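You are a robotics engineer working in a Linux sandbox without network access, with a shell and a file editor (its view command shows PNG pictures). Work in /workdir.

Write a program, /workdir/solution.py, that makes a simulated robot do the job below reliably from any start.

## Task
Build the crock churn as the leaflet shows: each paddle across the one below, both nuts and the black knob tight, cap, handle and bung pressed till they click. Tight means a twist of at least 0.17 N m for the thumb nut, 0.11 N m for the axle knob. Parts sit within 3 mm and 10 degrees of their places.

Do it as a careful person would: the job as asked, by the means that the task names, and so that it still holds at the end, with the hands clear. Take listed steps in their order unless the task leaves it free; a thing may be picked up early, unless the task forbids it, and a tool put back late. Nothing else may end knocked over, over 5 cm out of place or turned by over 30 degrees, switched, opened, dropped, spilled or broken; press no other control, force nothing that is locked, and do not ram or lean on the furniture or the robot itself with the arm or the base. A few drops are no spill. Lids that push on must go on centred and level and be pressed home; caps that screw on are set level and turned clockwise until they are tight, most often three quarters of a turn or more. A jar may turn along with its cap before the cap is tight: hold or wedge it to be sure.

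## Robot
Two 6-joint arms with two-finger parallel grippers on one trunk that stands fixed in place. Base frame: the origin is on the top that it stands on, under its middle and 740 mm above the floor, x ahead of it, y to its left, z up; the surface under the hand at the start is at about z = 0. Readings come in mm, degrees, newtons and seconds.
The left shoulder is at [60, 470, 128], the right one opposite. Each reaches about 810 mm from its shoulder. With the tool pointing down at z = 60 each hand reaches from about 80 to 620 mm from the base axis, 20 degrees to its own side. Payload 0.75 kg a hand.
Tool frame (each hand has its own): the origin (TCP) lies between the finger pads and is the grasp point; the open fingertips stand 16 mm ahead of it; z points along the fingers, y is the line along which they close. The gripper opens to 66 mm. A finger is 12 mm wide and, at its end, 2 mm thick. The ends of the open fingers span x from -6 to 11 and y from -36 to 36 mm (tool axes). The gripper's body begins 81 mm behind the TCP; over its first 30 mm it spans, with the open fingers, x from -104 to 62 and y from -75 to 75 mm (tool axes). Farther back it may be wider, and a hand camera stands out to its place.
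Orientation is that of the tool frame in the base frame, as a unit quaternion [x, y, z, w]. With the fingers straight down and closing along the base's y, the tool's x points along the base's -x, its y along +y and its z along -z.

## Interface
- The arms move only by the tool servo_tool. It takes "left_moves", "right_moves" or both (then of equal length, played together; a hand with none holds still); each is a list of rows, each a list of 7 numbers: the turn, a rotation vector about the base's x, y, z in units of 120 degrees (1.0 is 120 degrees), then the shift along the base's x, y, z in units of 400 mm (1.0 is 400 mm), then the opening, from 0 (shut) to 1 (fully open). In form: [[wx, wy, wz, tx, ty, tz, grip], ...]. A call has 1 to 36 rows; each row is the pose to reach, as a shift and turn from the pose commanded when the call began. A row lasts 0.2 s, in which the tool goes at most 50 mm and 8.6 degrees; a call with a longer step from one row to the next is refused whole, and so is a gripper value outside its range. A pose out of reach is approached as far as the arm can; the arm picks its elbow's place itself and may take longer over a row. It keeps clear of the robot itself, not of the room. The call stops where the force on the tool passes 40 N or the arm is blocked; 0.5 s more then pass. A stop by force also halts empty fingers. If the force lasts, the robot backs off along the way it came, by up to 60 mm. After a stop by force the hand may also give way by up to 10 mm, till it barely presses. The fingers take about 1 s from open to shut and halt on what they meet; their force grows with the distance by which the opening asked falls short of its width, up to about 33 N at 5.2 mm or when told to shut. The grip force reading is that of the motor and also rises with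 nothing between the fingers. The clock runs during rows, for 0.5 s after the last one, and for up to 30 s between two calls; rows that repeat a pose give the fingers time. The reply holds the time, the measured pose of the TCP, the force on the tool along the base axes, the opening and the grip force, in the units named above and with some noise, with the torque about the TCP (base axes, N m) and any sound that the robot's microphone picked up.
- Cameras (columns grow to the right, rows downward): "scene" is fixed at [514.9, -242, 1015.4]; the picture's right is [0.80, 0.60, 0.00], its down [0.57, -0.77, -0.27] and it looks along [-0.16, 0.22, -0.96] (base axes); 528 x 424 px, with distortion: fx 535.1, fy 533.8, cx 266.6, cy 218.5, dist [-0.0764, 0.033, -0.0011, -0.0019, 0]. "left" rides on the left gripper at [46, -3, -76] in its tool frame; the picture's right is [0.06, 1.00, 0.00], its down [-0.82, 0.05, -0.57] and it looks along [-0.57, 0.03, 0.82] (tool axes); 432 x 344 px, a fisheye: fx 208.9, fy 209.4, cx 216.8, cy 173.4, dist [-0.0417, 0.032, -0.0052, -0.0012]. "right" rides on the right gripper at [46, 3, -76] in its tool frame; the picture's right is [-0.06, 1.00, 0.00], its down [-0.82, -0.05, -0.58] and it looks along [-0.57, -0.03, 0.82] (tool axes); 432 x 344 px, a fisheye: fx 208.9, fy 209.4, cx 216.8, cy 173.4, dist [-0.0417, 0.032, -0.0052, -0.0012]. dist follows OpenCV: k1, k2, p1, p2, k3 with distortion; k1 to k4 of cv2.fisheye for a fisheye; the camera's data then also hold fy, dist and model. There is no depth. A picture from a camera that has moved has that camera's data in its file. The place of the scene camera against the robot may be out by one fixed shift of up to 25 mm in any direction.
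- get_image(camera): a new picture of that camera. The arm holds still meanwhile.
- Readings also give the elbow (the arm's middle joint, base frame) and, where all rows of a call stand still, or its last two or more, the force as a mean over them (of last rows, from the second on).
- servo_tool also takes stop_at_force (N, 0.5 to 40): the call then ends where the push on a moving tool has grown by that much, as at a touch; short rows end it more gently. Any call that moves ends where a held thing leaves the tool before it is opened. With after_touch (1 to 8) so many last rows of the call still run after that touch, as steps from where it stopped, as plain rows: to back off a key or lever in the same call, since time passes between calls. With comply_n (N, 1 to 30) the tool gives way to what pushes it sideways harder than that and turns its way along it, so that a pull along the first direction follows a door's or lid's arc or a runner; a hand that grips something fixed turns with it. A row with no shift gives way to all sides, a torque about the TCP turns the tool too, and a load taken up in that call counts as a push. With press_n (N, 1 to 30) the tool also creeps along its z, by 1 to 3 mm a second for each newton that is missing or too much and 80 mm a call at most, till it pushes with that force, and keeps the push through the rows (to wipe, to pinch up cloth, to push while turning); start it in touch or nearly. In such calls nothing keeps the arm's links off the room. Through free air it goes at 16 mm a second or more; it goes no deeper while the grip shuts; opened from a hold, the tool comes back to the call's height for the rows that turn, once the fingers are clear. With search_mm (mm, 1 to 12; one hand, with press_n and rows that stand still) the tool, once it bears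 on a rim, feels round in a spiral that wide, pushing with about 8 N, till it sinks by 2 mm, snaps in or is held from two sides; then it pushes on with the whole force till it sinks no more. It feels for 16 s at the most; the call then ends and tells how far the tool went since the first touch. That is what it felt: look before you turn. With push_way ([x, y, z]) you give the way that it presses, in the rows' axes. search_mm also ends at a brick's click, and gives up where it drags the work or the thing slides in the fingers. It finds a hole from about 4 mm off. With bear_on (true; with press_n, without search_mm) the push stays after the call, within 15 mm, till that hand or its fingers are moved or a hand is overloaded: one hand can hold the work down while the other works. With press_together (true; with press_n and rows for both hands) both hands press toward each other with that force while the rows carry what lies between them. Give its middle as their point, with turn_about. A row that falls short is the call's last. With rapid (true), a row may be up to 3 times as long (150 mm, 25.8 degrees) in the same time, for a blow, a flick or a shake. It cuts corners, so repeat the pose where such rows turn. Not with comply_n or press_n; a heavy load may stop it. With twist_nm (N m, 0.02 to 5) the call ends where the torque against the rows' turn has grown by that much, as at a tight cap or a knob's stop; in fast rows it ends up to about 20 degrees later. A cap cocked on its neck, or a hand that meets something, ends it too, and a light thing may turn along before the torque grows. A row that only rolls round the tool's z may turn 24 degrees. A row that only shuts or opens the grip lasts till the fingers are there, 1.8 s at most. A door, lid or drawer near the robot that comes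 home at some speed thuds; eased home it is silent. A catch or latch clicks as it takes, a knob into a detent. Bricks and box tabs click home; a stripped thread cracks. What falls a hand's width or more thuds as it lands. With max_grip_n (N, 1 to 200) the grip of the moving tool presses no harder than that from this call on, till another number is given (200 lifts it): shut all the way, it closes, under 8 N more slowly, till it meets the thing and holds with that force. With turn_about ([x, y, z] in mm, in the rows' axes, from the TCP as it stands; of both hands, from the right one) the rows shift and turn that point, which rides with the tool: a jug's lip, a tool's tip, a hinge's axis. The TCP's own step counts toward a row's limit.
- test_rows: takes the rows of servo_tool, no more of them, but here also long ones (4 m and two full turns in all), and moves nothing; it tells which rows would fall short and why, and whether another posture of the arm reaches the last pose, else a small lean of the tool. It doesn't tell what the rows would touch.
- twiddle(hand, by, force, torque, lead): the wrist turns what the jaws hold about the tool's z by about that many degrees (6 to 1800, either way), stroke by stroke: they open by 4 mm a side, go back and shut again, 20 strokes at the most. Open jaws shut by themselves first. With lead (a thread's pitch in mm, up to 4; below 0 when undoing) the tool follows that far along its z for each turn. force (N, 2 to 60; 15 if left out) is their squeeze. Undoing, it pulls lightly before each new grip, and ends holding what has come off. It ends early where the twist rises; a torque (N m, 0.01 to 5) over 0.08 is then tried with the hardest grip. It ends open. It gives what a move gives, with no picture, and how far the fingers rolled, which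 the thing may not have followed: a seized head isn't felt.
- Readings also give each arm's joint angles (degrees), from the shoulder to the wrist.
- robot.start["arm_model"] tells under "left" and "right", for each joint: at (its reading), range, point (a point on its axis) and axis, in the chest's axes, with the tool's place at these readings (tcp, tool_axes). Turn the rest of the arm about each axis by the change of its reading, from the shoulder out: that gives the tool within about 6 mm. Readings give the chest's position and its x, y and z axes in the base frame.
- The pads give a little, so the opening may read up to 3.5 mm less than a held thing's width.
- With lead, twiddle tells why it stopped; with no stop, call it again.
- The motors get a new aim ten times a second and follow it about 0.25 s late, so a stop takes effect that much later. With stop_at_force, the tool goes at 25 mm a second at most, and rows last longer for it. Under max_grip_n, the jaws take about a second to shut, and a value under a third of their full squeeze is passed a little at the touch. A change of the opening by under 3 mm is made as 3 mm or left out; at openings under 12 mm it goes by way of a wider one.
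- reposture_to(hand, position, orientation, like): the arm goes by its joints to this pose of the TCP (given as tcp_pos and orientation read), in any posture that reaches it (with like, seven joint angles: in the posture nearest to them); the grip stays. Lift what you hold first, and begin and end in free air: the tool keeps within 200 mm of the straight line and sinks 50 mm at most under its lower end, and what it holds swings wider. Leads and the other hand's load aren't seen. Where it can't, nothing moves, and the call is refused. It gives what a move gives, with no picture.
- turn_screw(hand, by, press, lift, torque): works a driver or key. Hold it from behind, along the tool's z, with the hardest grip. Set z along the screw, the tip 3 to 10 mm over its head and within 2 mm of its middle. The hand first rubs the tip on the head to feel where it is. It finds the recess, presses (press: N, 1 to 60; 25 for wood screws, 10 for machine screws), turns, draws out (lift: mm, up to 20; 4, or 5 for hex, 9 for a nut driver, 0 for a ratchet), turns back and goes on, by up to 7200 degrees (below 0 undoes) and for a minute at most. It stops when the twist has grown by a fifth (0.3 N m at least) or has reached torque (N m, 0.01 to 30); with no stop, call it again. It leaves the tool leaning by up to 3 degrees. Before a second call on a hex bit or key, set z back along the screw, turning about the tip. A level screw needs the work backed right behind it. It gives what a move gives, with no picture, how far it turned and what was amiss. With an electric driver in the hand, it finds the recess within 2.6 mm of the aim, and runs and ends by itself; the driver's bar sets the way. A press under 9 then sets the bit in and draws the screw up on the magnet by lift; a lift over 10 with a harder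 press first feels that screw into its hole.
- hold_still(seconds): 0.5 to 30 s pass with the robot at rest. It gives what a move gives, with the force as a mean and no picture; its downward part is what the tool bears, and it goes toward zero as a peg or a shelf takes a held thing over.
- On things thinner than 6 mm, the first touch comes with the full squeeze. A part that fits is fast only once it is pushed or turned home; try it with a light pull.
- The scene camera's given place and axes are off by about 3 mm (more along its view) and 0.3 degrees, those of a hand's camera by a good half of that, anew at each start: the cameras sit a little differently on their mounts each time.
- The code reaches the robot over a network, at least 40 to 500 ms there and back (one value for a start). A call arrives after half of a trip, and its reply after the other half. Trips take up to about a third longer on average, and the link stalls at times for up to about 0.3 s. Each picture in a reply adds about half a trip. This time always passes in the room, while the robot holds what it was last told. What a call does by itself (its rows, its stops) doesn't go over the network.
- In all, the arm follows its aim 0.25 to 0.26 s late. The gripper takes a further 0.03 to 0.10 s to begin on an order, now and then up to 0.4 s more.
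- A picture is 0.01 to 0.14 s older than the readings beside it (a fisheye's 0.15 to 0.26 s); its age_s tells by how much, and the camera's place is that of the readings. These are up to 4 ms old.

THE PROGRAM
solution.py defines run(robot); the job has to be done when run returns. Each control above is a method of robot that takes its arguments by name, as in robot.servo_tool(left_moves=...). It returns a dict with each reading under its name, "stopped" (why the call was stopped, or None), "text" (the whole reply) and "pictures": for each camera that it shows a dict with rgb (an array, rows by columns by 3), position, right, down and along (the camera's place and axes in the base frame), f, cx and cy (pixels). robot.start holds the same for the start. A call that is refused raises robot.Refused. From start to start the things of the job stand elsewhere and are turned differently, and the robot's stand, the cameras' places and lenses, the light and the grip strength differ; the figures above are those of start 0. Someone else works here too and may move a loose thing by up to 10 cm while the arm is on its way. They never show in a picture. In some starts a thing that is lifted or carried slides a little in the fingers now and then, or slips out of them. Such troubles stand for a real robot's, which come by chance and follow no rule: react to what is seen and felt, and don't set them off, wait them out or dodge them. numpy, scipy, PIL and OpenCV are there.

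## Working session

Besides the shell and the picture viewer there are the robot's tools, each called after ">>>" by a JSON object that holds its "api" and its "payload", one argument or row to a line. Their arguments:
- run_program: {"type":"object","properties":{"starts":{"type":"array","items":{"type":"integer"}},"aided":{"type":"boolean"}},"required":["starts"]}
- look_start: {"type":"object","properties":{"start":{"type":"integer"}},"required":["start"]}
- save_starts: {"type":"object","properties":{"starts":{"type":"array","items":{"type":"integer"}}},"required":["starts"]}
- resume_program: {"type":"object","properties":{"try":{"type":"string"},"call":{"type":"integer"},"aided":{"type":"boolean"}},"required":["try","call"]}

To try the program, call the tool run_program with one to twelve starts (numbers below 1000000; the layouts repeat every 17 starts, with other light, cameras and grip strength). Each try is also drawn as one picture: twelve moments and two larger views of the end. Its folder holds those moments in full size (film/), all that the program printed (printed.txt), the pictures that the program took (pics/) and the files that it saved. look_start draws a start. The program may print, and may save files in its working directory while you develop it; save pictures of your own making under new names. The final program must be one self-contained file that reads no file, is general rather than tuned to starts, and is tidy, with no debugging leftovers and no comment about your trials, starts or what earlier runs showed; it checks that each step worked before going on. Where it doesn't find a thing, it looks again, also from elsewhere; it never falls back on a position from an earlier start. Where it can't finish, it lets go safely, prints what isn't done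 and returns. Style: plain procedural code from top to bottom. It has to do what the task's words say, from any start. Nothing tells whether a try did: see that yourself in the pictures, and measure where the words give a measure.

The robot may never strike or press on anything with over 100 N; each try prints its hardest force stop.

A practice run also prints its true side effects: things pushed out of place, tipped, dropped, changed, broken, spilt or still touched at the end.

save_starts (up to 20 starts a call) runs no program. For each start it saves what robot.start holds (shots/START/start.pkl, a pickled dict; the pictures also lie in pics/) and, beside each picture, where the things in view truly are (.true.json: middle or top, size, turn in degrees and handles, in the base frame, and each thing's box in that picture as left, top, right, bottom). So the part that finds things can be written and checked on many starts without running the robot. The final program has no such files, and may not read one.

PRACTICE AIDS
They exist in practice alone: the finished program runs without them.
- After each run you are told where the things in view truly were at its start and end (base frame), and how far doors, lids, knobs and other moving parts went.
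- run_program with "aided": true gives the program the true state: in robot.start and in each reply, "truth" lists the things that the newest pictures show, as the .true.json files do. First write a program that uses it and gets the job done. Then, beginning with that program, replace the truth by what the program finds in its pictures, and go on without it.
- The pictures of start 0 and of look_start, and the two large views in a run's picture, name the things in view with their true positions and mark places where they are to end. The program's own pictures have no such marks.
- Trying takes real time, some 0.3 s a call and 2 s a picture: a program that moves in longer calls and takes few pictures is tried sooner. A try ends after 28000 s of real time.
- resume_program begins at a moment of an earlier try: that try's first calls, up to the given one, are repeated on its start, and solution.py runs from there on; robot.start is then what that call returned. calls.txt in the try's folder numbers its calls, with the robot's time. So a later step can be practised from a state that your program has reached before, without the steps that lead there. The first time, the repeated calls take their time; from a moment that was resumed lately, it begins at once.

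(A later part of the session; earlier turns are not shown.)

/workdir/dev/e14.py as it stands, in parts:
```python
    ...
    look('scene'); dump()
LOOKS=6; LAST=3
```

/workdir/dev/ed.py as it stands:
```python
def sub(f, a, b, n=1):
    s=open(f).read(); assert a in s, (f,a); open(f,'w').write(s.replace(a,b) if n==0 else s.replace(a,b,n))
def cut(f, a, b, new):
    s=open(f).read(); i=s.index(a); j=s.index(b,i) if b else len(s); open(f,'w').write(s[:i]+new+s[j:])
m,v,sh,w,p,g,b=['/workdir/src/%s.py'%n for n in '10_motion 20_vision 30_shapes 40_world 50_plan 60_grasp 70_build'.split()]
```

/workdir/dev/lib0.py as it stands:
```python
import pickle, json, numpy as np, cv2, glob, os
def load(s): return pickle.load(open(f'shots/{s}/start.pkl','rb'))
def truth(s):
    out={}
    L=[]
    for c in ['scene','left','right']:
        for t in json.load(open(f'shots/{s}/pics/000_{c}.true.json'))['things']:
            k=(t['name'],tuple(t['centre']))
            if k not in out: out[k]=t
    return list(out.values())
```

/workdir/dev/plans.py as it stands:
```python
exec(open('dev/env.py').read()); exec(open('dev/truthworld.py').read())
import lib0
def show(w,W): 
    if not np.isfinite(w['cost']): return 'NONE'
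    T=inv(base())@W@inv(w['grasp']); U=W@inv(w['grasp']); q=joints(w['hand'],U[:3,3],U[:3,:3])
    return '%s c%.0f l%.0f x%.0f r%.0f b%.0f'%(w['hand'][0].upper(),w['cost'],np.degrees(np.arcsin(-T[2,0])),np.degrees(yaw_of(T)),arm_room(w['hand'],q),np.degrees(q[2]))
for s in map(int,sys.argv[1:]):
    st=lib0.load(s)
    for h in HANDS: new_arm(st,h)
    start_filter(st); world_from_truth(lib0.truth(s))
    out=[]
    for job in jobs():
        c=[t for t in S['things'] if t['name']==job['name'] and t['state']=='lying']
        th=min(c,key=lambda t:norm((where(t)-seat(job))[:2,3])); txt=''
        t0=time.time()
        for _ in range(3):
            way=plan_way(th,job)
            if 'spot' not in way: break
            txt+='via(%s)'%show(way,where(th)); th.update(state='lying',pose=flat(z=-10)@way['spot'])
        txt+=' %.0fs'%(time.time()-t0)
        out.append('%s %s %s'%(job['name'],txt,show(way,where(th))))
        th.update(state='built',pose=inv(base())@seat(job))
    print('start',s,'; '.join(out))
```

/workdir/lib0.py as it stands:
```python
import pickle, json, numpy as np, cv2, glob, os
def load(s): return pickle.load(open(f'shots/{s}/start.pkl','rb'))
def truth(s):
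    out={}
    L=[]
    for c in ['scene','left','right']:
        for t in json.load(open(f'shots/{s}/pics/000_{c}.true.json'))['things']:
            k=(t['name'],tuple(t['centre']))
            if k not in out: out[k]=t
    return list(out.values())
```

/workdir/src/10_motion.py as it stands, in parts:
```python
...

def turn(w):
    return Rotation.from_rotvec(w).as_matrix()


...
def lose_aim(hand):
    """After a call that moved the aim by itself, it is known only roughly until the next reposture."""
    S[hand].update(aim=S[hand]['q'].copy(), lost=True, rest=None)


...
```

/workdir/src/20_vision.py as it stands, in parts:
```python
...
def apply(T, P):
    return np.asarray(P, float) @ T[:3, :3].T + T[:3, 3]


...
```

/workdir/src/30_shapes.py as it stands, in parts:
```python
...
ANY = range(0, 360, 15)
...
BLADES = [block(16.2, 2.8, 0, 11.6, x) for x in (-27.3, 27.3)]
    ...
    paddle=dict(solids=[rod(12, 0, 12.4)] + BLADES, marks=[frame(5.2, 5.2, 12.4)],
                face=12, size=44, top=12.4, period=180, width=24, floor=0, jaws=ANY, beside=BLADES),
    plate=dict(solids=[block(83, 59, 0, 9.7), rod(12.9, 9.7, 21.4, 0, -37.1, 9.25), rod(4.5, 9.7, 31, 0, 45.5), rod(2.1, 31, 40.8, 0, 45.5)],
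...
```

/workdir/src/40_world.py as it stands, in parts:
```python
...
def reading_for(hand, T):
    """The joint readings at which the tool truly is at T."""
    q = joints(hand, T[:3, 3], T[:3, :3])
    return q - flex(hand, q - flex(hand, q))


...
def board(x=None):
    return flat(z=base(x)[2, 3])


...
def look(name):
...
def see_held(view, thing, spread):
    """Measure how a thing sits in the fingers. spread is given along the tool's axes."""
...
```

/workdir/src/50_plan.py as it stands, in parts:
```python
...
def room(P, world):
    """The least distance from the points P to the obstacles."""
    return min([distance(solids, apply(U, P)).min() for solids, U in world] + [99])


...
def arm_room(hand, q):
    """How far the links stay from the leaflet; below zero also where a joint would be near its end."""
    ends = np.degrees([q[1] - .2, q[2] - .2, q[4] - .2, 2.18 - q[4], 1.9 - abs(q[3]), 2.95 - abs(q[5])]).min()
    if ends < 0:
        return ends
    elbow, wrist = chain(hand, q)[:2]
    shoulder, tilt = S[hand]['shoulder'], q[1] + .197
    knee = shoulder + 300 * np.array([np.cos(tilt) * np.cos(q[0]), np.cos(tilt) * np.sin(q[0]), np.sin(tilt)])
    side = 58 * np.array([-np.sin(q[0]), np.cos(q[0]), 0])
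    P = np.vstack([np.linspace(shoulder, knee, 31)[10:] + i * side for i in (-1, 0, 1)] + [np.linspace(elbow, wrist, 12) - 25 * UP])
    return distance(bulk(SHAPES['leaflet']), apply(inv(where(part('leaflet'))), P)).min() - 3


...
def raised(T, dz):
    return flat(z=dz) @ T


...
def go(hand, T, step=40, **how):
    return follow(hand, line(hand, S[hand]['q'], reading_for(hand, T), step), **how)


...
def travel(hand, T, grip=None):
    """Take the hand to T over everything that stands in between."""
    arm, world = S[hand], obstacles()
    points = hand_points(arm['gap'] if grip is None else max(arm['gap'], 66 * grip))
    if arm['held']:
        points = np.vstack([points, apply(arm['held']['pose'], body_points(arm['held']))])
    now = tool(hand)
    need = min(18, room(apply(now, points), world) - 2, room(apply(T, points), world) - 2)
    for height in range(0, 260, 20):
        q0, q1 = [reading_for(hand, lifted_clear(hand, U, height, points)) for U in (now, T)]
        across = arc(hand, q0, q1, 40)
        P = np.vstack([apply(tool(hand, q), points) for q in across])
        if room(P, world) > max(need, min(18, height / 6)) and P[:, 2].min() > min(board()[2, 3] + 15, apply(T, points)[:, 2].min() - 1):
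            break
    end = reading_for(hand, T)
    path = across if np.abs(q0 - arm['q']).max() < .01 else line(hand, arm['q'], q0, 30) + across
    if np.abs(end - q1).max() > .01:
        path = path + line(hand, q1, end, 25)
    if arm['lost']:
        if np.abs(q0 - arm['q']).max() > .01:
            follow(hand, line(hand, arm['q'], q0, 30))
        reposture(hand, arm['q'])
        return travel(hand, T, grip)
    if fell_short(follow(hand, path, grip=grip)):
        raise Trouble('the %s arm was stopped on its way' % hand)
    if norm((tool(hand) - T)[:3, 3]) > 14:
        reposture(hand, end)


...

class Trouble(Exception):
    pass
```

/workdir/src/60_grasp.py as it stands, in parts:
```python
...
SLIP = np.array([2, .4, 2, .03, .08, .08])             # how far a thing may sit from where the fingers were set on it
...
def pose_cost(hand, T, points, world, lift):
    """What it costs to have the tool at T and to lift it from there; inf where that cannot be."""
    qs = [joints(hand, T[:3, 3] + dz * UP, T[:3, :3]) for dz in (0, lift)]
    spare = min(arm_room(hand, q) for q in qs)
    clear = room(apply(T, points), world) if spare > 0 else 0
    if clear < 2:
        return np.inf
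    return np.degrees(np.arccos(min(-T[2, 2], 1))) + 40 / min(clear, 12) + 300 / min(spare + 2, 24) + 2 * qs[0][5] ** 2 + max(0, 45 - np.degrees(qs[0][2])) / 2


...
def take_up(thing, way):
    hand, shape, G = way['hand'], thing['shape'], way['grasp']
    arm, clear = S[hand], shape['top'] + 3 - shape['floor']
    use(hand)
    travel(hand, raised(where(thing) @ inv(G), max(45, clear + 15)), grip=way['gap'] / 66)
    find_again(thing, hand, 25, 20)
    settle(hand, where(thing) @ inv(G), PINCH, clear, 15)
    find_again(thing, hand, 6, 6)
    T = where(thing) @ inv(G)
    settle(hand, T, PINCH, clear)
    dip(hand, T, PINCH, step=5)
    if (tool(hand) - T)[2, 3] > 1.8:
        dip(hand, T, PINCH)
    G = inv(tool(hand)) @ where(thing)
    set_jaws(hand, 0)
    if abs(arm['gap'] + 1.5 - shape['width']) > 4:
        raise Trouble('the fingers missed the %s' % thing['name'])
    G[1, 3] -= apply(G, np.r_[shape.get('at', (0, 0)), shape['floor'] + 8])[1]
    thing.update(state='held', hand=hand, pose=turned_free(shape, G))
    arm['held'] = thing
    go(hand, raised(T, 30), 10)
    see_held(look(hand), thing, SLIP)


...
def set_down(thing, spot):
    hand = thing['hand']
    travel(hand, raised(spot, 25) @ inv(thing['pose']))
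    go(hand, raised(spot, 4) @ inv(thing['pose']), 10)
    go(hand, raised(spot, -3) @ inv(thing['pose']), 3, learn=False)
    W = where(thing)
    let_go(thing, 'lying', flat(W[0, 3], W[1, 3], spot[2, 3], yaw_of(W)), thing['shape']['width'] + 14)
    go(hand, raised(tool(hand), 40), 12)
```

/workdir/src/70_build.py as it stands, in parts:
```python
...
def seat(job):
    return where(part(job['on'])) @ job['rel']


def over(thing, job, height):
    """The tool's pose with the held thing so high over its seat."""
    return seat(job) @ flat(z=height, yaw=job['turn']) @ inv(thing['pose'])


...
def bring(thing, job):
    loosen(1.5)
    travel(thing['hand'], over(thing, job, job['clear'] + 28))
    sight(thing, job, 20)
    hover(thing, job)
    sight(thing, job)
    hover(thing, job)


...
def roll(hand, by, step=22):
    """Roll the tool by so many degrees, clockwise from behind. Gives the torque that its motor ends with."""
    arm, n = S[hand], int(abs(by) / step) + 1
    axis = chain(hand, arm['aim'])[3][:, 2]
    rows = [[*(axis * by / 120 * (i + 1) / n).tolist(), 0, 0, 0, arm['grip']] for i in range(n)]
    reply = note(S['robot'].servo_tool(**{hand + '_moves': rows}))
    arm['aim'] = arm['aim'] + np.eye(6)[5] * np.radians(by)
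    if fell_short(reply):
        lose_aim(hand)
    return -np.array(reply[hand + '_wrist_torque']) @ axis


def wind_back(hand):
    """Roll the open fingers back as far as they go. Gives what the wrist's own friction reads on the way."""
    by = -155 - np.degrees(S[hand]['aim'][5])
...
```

View /workdir/pics/a.png

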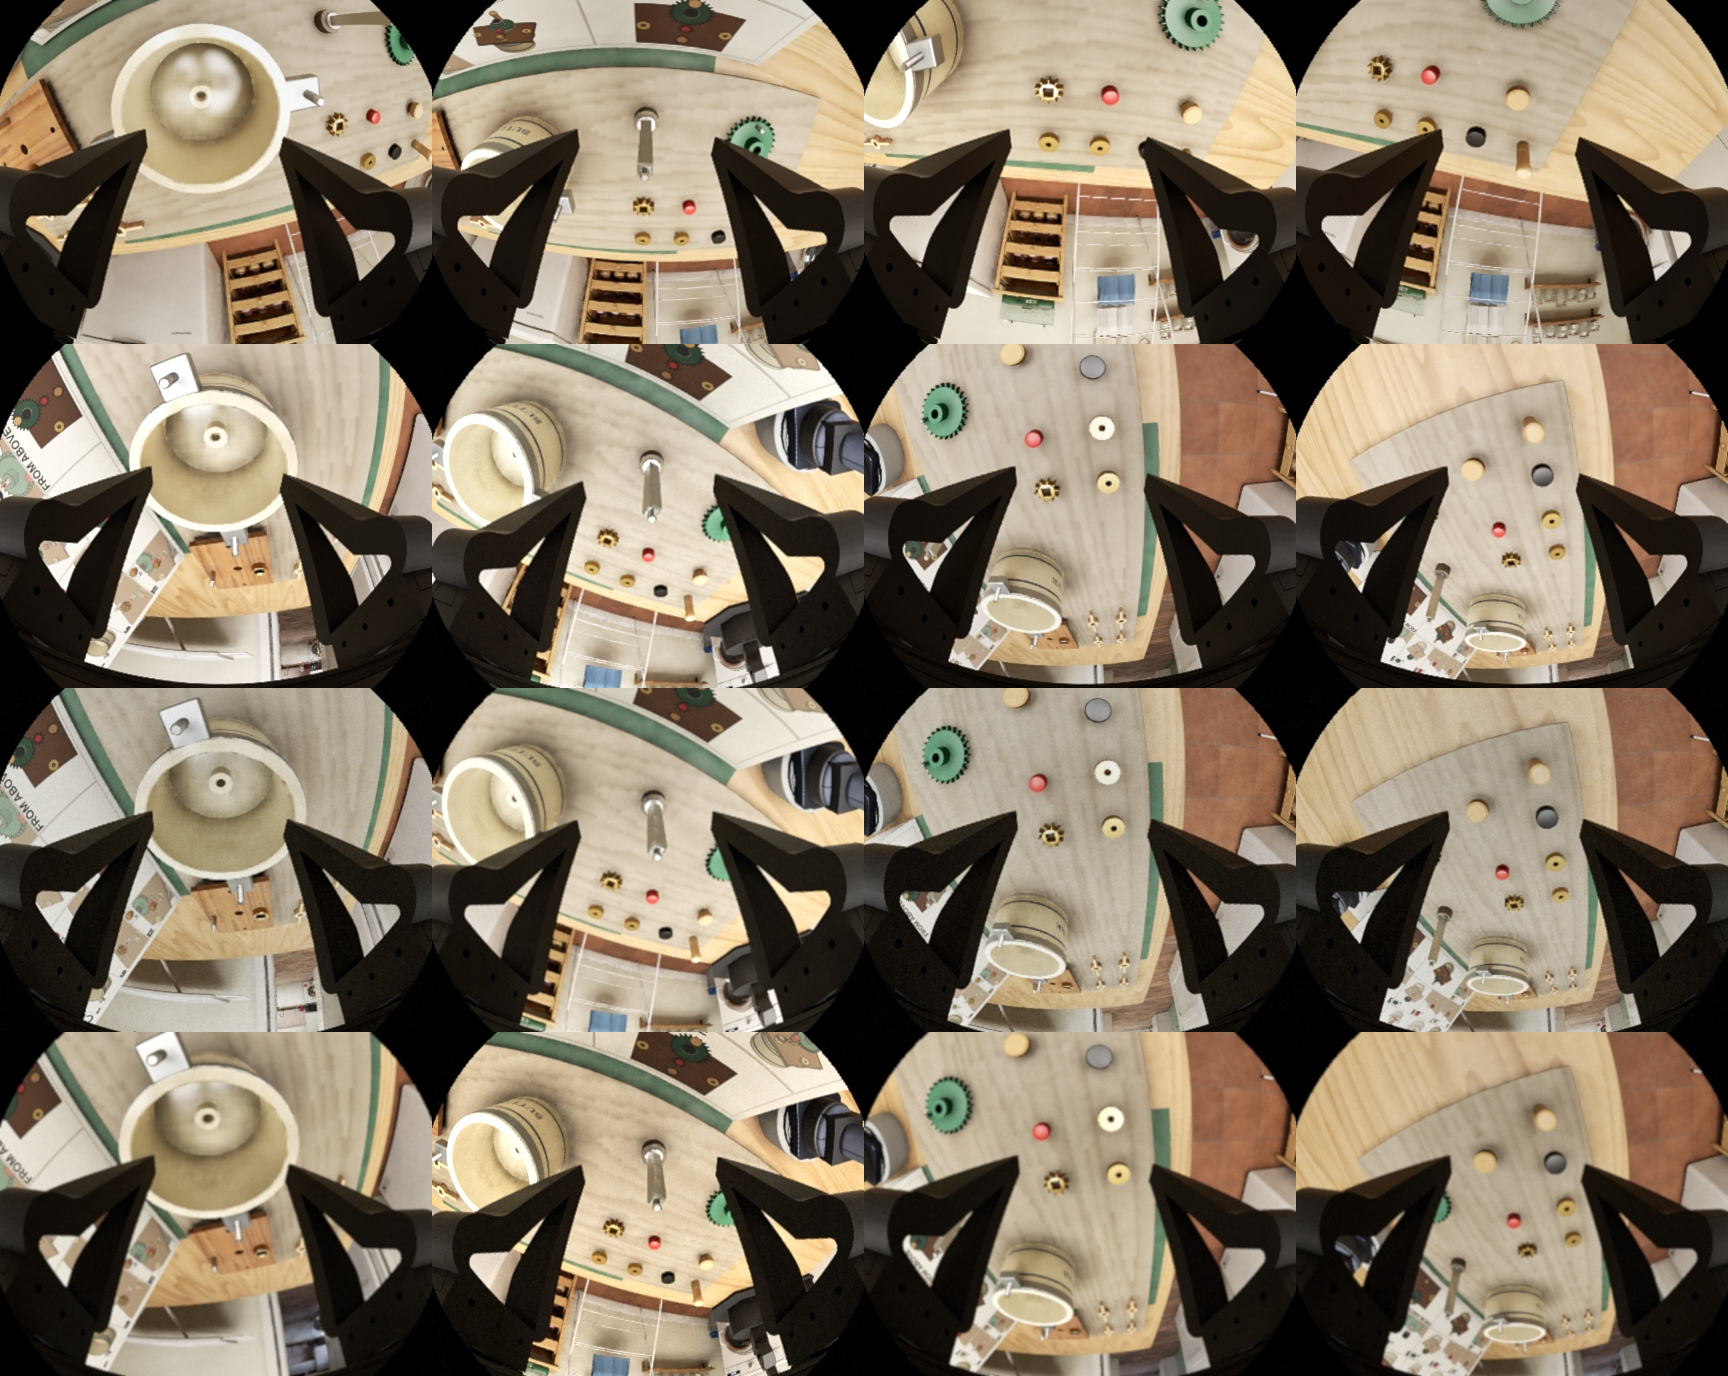

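```bash
cd /workdir; cat > /tmp/x.py <<'EOF'
exec(open('/workdir/dev/ed.py').read())
sub(p,"P)).min() - 3","P)).min()")
sub(g,"300 / min(spare + 2, 24)","300 / min(spare + 2, 26)")
sub(sh,"width=24, floor=0, jaws=ANY, beside=BLADES","width=24, floor=0, jaws=np.arange(0, 360, 7.5), beside=BLADES")
sub(p,"""        if room(P, world) > max(need, min(18, height / 6)) and P[:, 2].min() > min(board()[2, 3] + 15, apply(T, points)[:, 2].min() - 1):
""","""        if (room(P, world) > max(need, min(18, height / 6)) and min(arm_room(hand, q) for q in across) > spare
                and P[:, 2].min() > min(board()[2, 3] + 15, apply(T, points)[:, 2].min() - 1)):
""")
sub(p,"    for height in range(0, 260, 20):","    spare = min(16, arm_room(hand, arm['q']), arm_room(hand, reading_for(hand, T))) - 1\n    for height in range(0, 260, 20):")
sub(p,"\n\nclass Trouble(Exception):\n    pass\n","")
sub(m,"def turn(w):","class Trouble(Exception):\n    pass\n\n\ndef turn(w):")
sub(m,"""                lose_aim(hand)
                break
    return reply
""","""                lose_aim(hand)
                break
    if arm['held'] and arm['gap'] < arm['held']['shape']['width'] - 6:
        raise Trouble('the %s slipped out of the fingers' % arm['held']['name'])
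    return reply
""")
sub(b,"over(thing, job, job['clear'] + 28))","over(thing, job, max(job['clear'] + 28, 122 - seat(job)[2, 3])))")
sub(g,"    go(hand, raised(spot, 4)","    see_held(look(hand), thing, SLIP)\n    go(hand, raised(spot, 4)")
sub('/workdir/dev/e14.py',"LOOKS=6; LAST=3","LOOKS=0; LAST=99")
EOF
python /tmp/x.py; python dev/plans.py 0 4 6 9 | cut -c1-900; ./mk e14
```

```text
start 0 shaft  0s L c33 l0 x90 r90 b82; paddle  1s R c51 l0 x-165 r364 b105; paddle  0s R c47 l0 x165 r441 b108; paddle  0s R c37 l0 x-165 r393 b130; paddle  0s R c40 l0 x165 r466 b133; plate  0s R c37 l0 x-135 r290 b109; nut via(L c86 l24 x90 r25 b57) 1s L c33 l0 x89 r54 b71; nut via(L c90 l27 x90 r24 b60) 1s L c33 l0 x89 r56 b71; pinion  0s L c45 l0 x126 r16 b50; cap  0s L c45 l6 x90 r27 b58; wheel  0s L c33 l0 x90 r65 b79; knob via(L c95 l30 x105 r22 b61) 0s L c33 l0 x104 r72 b84; handle via(L c99 l33 x105 r22 b58) 1s L c33 l0 x104 r78 b82; bung  0s L c57 l6 x105 r13 b50
start 4 shaft  0s R c33 l0 x90 r39 b61; paddle via(R c95 l15 x60 r22 b60) 2s R c51 l0 x53 r62 b78; paddle via(R c124 l36 x60 r12 b62) 2s R c42 l0 x60 r40 b70; paddle via(R c98 l27 x60 r20 b66) 2s R c36 l0 x53 r62 b78; paddle via(R c164 l51 x52 r5 b68) 1s R c34 l0 x82 r40 b70; plate  0s R c38 l0 x45 r31 b64; nut via(L c57 l0 x-0 r425 b90) 1s R c35 l0 x165 r21 b63; nut  0s L c33 l0 x-15 r422 b105; pinion via(L c65 l3 x18 r333 b88) 1s R c37 l0 x60 r21 b63; cap via(L c57 l0 x-15 r335 b101) 2s R c35 l0 x150 r21 b63; wheel via(L c68 l0 x-30 r229 b103) 2s R c47 l6 x120 r21 b61; knob via(L c58 l0 x-15 r428 b118) 1s R c37 l0 x120 r17 b60; handle via(L c56 l0 x-15 r450 b128) 1s R c34 l0 x120 r21 b58; bung via(L c63 l0 x-30 r354 b119) 2s R c42 l0 x120 r19 b59
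start 6 shaft  0s R c33 l0 x90 r42 b61; paddle via(R c94 l15 x60 r24 b60) 2s R c51 l0 x53 r64 b79; paddle via(R c117 l33 x60 r14 b59) 2s R c42 l0 x45 r43 b70; paddle via(R c95 l24 x60 r18 b62) 2s R c36 l0 x53 r64 b79; paddle via(R c149 l48 x52 r7 b65) 1s R c33 l0 x82 r64 b79; plate  0s R c36 l0 x45 r34 b64; nut via(L c55 l0 x-0 r432 b90) 1s R c34 l0 x165 r24 b63; nut  0s L c33 l0 x-15 r430 b105; pinion via(L c63 l3 x18 r340 b88) 1s R c35 l0 x60 r24 b63; cap via(L c55 l0 x-15 r342 b101) 2s R c34 l0 x150 r24 b63; wheel via(L c67 l0 x-30 r233 b103) 3s R c45 l6 x120 r24 b61; knob via(L c56 l0 x-15 r434 b118) 1s R c35 l0 x120 r20 b60; handle via(L c54 l0 x-15 r456 b128) 1s R c33 l0 x120 r24 b58; bung via(L c61 l0 x-30 r359 b119) 2s R c39 l0 x120 r22 b59
start 9 shaft  0s R c33 l0 x90 r55 b62; paddle  3s R c80 l6 x38 r12 b49; paddle via(R c107 l30 x60 r22 b58) 3s R c42 l0 x45 r57 b73; paddle via(R c84 l18 x60 r20 b58) 3s R c36 l0 x53 r77 b81; paddle via(R c115 l39 x60 r16 b62) 2s R c33 l0 x60 r57 b73; plate  0s R c36 l0 x45 r48 b66; nut via(L c54 l0 x-15 r420 b90) 2s R c33 l0 x150 r34 b64; nut  0s L c33 l0 x-15 r421 b105; pinion via(L c63 l3 x18 r328 b88) 2s R c36 l0 x81 r34 b64; cap via(L c54 l0 x-15 r332 b101) 2s R c33 l0 x120 r34 b64; wheel via(L c56 l0 x-45 r223 b102) 3s R c35 l0 x120 r20 b53; knob via(L c54 l0 x-15 r425 b119) 1s R c33 l0 x135 r30 b61; handle via(L c54 l0 x-15 r449 b128) 1s R c33 l0 x120 r43 b65; bung via(L c59 l0 x-30 r349 b119) 2s R c38 l0 x135 r32 b60
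```

```bash
cd /workdir; wc -l src/*.py dev/*.py; cat src/10_motion.py
```

```text
   195 src/10_motion.py
   231 src/20_vision.py
    39 src/30_shapes.py
   150 src/40_world.py
   213 src/50_plan.py
   182 src/60_grasp.py
    10 src/65_survey.py
   303 src/70_build.py
    40 dev/ba1.py
    35 dev/ba2.py
    54 dev/ba3.py
    38 dev/base.py
    32 dev/cal1.py
    25 dev/cal2.py
    15 dev/e1.py
    38 dev/e10.py
    27 dev/e11.py
    24 dev/e12.py
    22 dev/e13.py
    46 dev/e14.py
    23 dev/e15.py
    22 dev/e2.py
    24 dev/e3.py
    28 dev/e4.py
    32 dev/e5.py
    33 dev/e6.py
    20 dev/e7.py
    15 dev/e8.py
    29 dev/e9.py
     5 dev/ed.py
    72 dev/env.py
    47 dev/fing.py
    86 dev/h.py
    26 dev/kin.py
    10 dev/lib0.py
    13 dev/mont.py
    23 dev/plans.py
    37 dev/shapes.py
    14 dev/spy.py
    20 dev/t.py
    16 dev/truthworld.py
   121 dev/vis0.py
  2435 total
from itertools import product

import numpy as np
from numpy.linalg import inv
import cv2
from scipy.spatial.transform import Rotation
from scipy.optimize import least_squares

HANDS = ('left', 'right')
UP = np.array([0., 0., 1.])
LINK_TO_TOOL = np.array([[0., 0, 1], [0, 1, 0], [-1, 0, 0]])
STICTION = np.radians([.33, .7, .45, .25, .2, .35])      # first guess of each joint's dead band
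STIFFNESS = 160                                         # of shoulder and elbow, in N m a radian
S = {}                                                  # all that is known about this job


class Trouble(Exception):
    pass


def turn(w):
    return Rotation.from_rotvec(w).as_matrix()


def rotvec(R):
    return Rotation.from_matrix(R).as_rotvec()


def about(axis, a):
    c, s = np.cos(a), np.sin(a)
    i, j = (axis + 1) % 3, (axis + 2) % 3
    R = np.eye(3)
    R[i, i], R[i, j], R[j, i], R[j, j] = c, -s, s, c
    return R


def wrap(a, period=2 * np.pi):
    return (a + period / 2) % period - period / 2


def norm(v):
    return float(np.linalg.norm(v))


def new_arm(start, hand):
    model = start['arm_model'][hand]
    pts = np.array(model['point']) + start['chest position']
    tcp = np.array(model['tcp']) + start['chest position']
    S[hand] = dict(shoulder=pts[1], links=(norm(pts[3] - pts[1]), norm(pts[5] - pts[3]), norm(tcp - pts[5])),
                   grip=1., held=None, rest=None, lost=True, lag=np.column_stack([np.zeros(6), STICTION]),
                   lag_cov=np.array([np.diag([.015, d * .3]) ** 2 for d in STICTION]))
    S[hand]['q'] = S[hand]['aim'] = joints(hand, *read_pose(start, hand))


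def read_pose(reply, hand):
    return np.array(reply[hand + '_tcp_pos'], float), Rotation.from_quat(reply[hand + '_orientation']).as_matrix()


def chain(hand, q):
    """Elbow, wrist, TCP and tool axes for the angles: azimuth, lift, bend, twist, pitch, roll."""
    upper, fore, tool = S[hand]['links']
    R = about(2, q[0]) @ about(1, -q[1])
    elbow = S[hand]['shoulder'] + upper * R[:, 0]
    R = R @ about(1, q[2])
    wrist = elbow + fore * R[:, 0]
    R = R @ about(0, q[3]) @ about(1, q[4]) @ about(0, q[5])
    return elbow, wrist, wrist + tool * R[:, 0], R @ LINK_TO_TOOL


def joints(hand, p, R):
    """Inverse of chain; a place out of reach gives a straight arm."""
    upper, fore, tool = S[hand]['links']
    w = p - tool * R[:, 2] - S[hand]['shoulder']
    d = min(norm(w), upper + fore - 1e-3)
    azimuth = np.arctan2(w[1], w[0])
    lift = np.arctan2(w[2], np.hypot(w[0], w[1])) + np.arccos((upper ** 2 + d ** 2 - fore ** 2) / (2 * upper * d))
    bend = np.arccos((d ** 2 - upper ** 2 - fore ** 2) / (2 * upper * fore))
    W = (about(2, azimuth) @ about(1, bend - lift)).T @ R @ LINK_TO_TOOL.T
    return np.array([azimuth, lift, bend, np.arctan2(W[1, 0], -W[2, 0]), np.arccos(np.clip(W[0, 0], -1, 1)),
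                     np.arctan2(W[0, 1], W[0, 2])])


def note(reply):
    S['reply'] = reply
    S['clicked'] = S.get('clicked') or any(word in str(reply.get('heard')) for word in ('click', 'snap'))
    for hand in HANDS:
        S[hand].update(q=joints(hand, *read_pose(reply, hand)), gap=reply[hand + '_finger_gap'])
    return reply


def fell_short(reply):
    return bool(reply['stopped']) or any('out of reach' in key for key in reply)


def send(hand, aims, grips=None, **options):
    """Play joint aims as rows, in as many calls as they need."""
    arm = S[hand]
    grips = [arm['grip']] * len(aims) if grips is None else grips
    rows, (p0, R0) = [], chain(hand, arm['aim'])[2:]
    for i, (aim, grip) in enumerate(zip(aims, grips)):
        p, R = chain(hand, aim)[2:]
        rows.append([*(rotvec(R @ R0.T) / np.radians(120)).tolist(), *((p - p0) / 400).tolist(), float(grip)])
        if i == len(aims) - 1 or len(rows) == 36 or np.abs(rows[-1][:6]).max() > .8:
            reply = note(S['robot'].servo_tool(**{hand + '_moves': rows}, **options))
            arm['aim'], arm['grip'], rows, p0, R0 = aim, grip, [], p, R
            if fell_short(reply):
                lose_aim(hand)
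                break
    if arm['held'] and arm['gap'] < arm['held']['shape']['width'] - 6:
        raise Trouble('the %s slipped out of the fingers' % arm['held']['name'])
    return reply


def lose_aim(hand):
    """After a call that moved the aim by itself, it is known only roughly until the next reposture."""
    S[hand].update(aim=S[hand]['q'].copy(), lost=True, rest=None)


def reposture(hand, q):
    """Go by the joints to q, in free air. From then on the commanded pose is known exactly."""
    arm = S[hand]
    aim = q + arm['lag'][:, 0]
    p, R = chain(hand, aim)[2:]
    reply = note(S['robot'].reposture_to(hand=hand, position=p.tolist(), orientation=Rotation.from_matrix(R).as_quat().tolist()))
    arm['aim'], arm['lost'], arm['rest'] = aim, False, None
    if fell_short(reply):
        lose_aim(hand)
    return reply


def learn_lag(hand, lag, way, travel):
    """A moving joint trails its aim by an offset plus a dead band; keep both up to date."""
    arm = S[hand]
    if np.abs(lag - arm['lag'][:, 0] - way * arm['lag'][:, 1]).max() > np.radians(2.2):
        return
    for j in range(6):
        cov = arm['lag_cov'][j]
        cov += np.diag([2e-4 + (.003, .04, .04, .003, .005, .003)[j] * travel, 1e-4 + .002 * travel]) ** 2
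        if way[j]:
            H = np.array([1., way[j]])
            gain = cov @ H / (H @ cov @ H + 1.6e-3 ** 2)
            arm['lag'][j] += gain * (lag[j] - H @ arm['lag'][j])
            cov -= np.outer(gain, H @ cov)
    arm['lag'][:, 0] = np.clip(arm['lag'][:, 0], -.045, .045)
    arm['lag'][:, 1] = np.clip(arm['lag'][:, 1], .3 * STICTION, 2 * STICTION)


def follow(hand, path, learn=True, grip=None, shift=0., **options):
    """Take the joints along a path, leading each by its dead band in the way it is to go, then ease the lead."""
    arm = S[hand]
    start = arm['q']
    lead, at, way, aims, arm['rest'] = arm['aim'] - start + shift, start.copy(), np.zeros(6), [], None
    for q in path:
        moves = np.abs(q - at) > np.radians([.03, .03, .05, .1, .1, .15])
        way[moves] = np.sign(q - at)[moves]
        at[moves] = q[moves]
        lead[moves] = (arm['lag'][:, 0] + way * arm['lag'][:, 1])[moves]
        aims.append(at + lead)
    aims = spaced(hand, aims)
    aims += aims[-1:] * 2 + [aims[-1] - .7 * way * arm['lag'][:, 1]]
    reply = send(hand, aims, None if grip is None else [grip] * len(aims), **options)
    if learn and not arm['lost']:
        learn_lag(hand, aims[-2] - arm['q'], way * (np.abs(arm['q'] - start) > np.array([.012, .012, .012, .004, .004, .004])), np.abs(path[-1] - start)[1:3].max())
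    return reply


def spaced(hand, aims):
    """Put in more rows where a step would be too long."""
    out, last = [], S[hand]['aim']
    for aim in aims:
        (p0, R0), (p1, R1) = chain(hand, last)[2:], chain(hand, aim)[2:]
        n = int(max(norm(p1 - p0) / 46, np.degrees(norm(rotvec(R1 @ R0.T))) / 8.2)) + 1
        out += [last + (aim - last) * (i + 1) / n for i in range(n)]
        last = aim
    return out


def eased(n):
    parts = np.ones(n) if n < 3 else np.r_[.5, np.ones(n - 1), .5]
    return np.cumsum(parts) / parts.sum()


def line(hand, q0, q1, step):
    """Joint path that takes the TCP straight from q0 to q1, easing in and out."""
    (p0, R0), (p1, R1) = chain(hand, q0)[2:], chain(hand, q1)[2:]
    swing = max(abs(q1[5] - q0[5] - q1[0] + q0[0]), norm(rotvec(R1 @ R0.T)))
    n = int(max(norm(p1 - p0) / step, np.degrees(swing) / 7.5)) + 1
    return [joints(hand, p0 + f * (p1 - p0), chain(hand, q0 + f * (q1 - q0))[3]) for f in eased(n)]


def arc(hand, q0, q1, step):
    """Joint path on which all joints turn evenly."""
    ends = [chain(hand, q0 + f * (q1 - q0))[2:] for f in np.linspace(0, 1, 7)]
    n = max(max(norm(b[0] - a[0]) / step, np.degrees(norm(rotvec(b[1] @ a[1].T))) / 7.5) for a, b in zip(ends, ends[1:]))
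    return [q0 + f * (q1 - q0) for f in eased(int(6 * n) + 1)]
```

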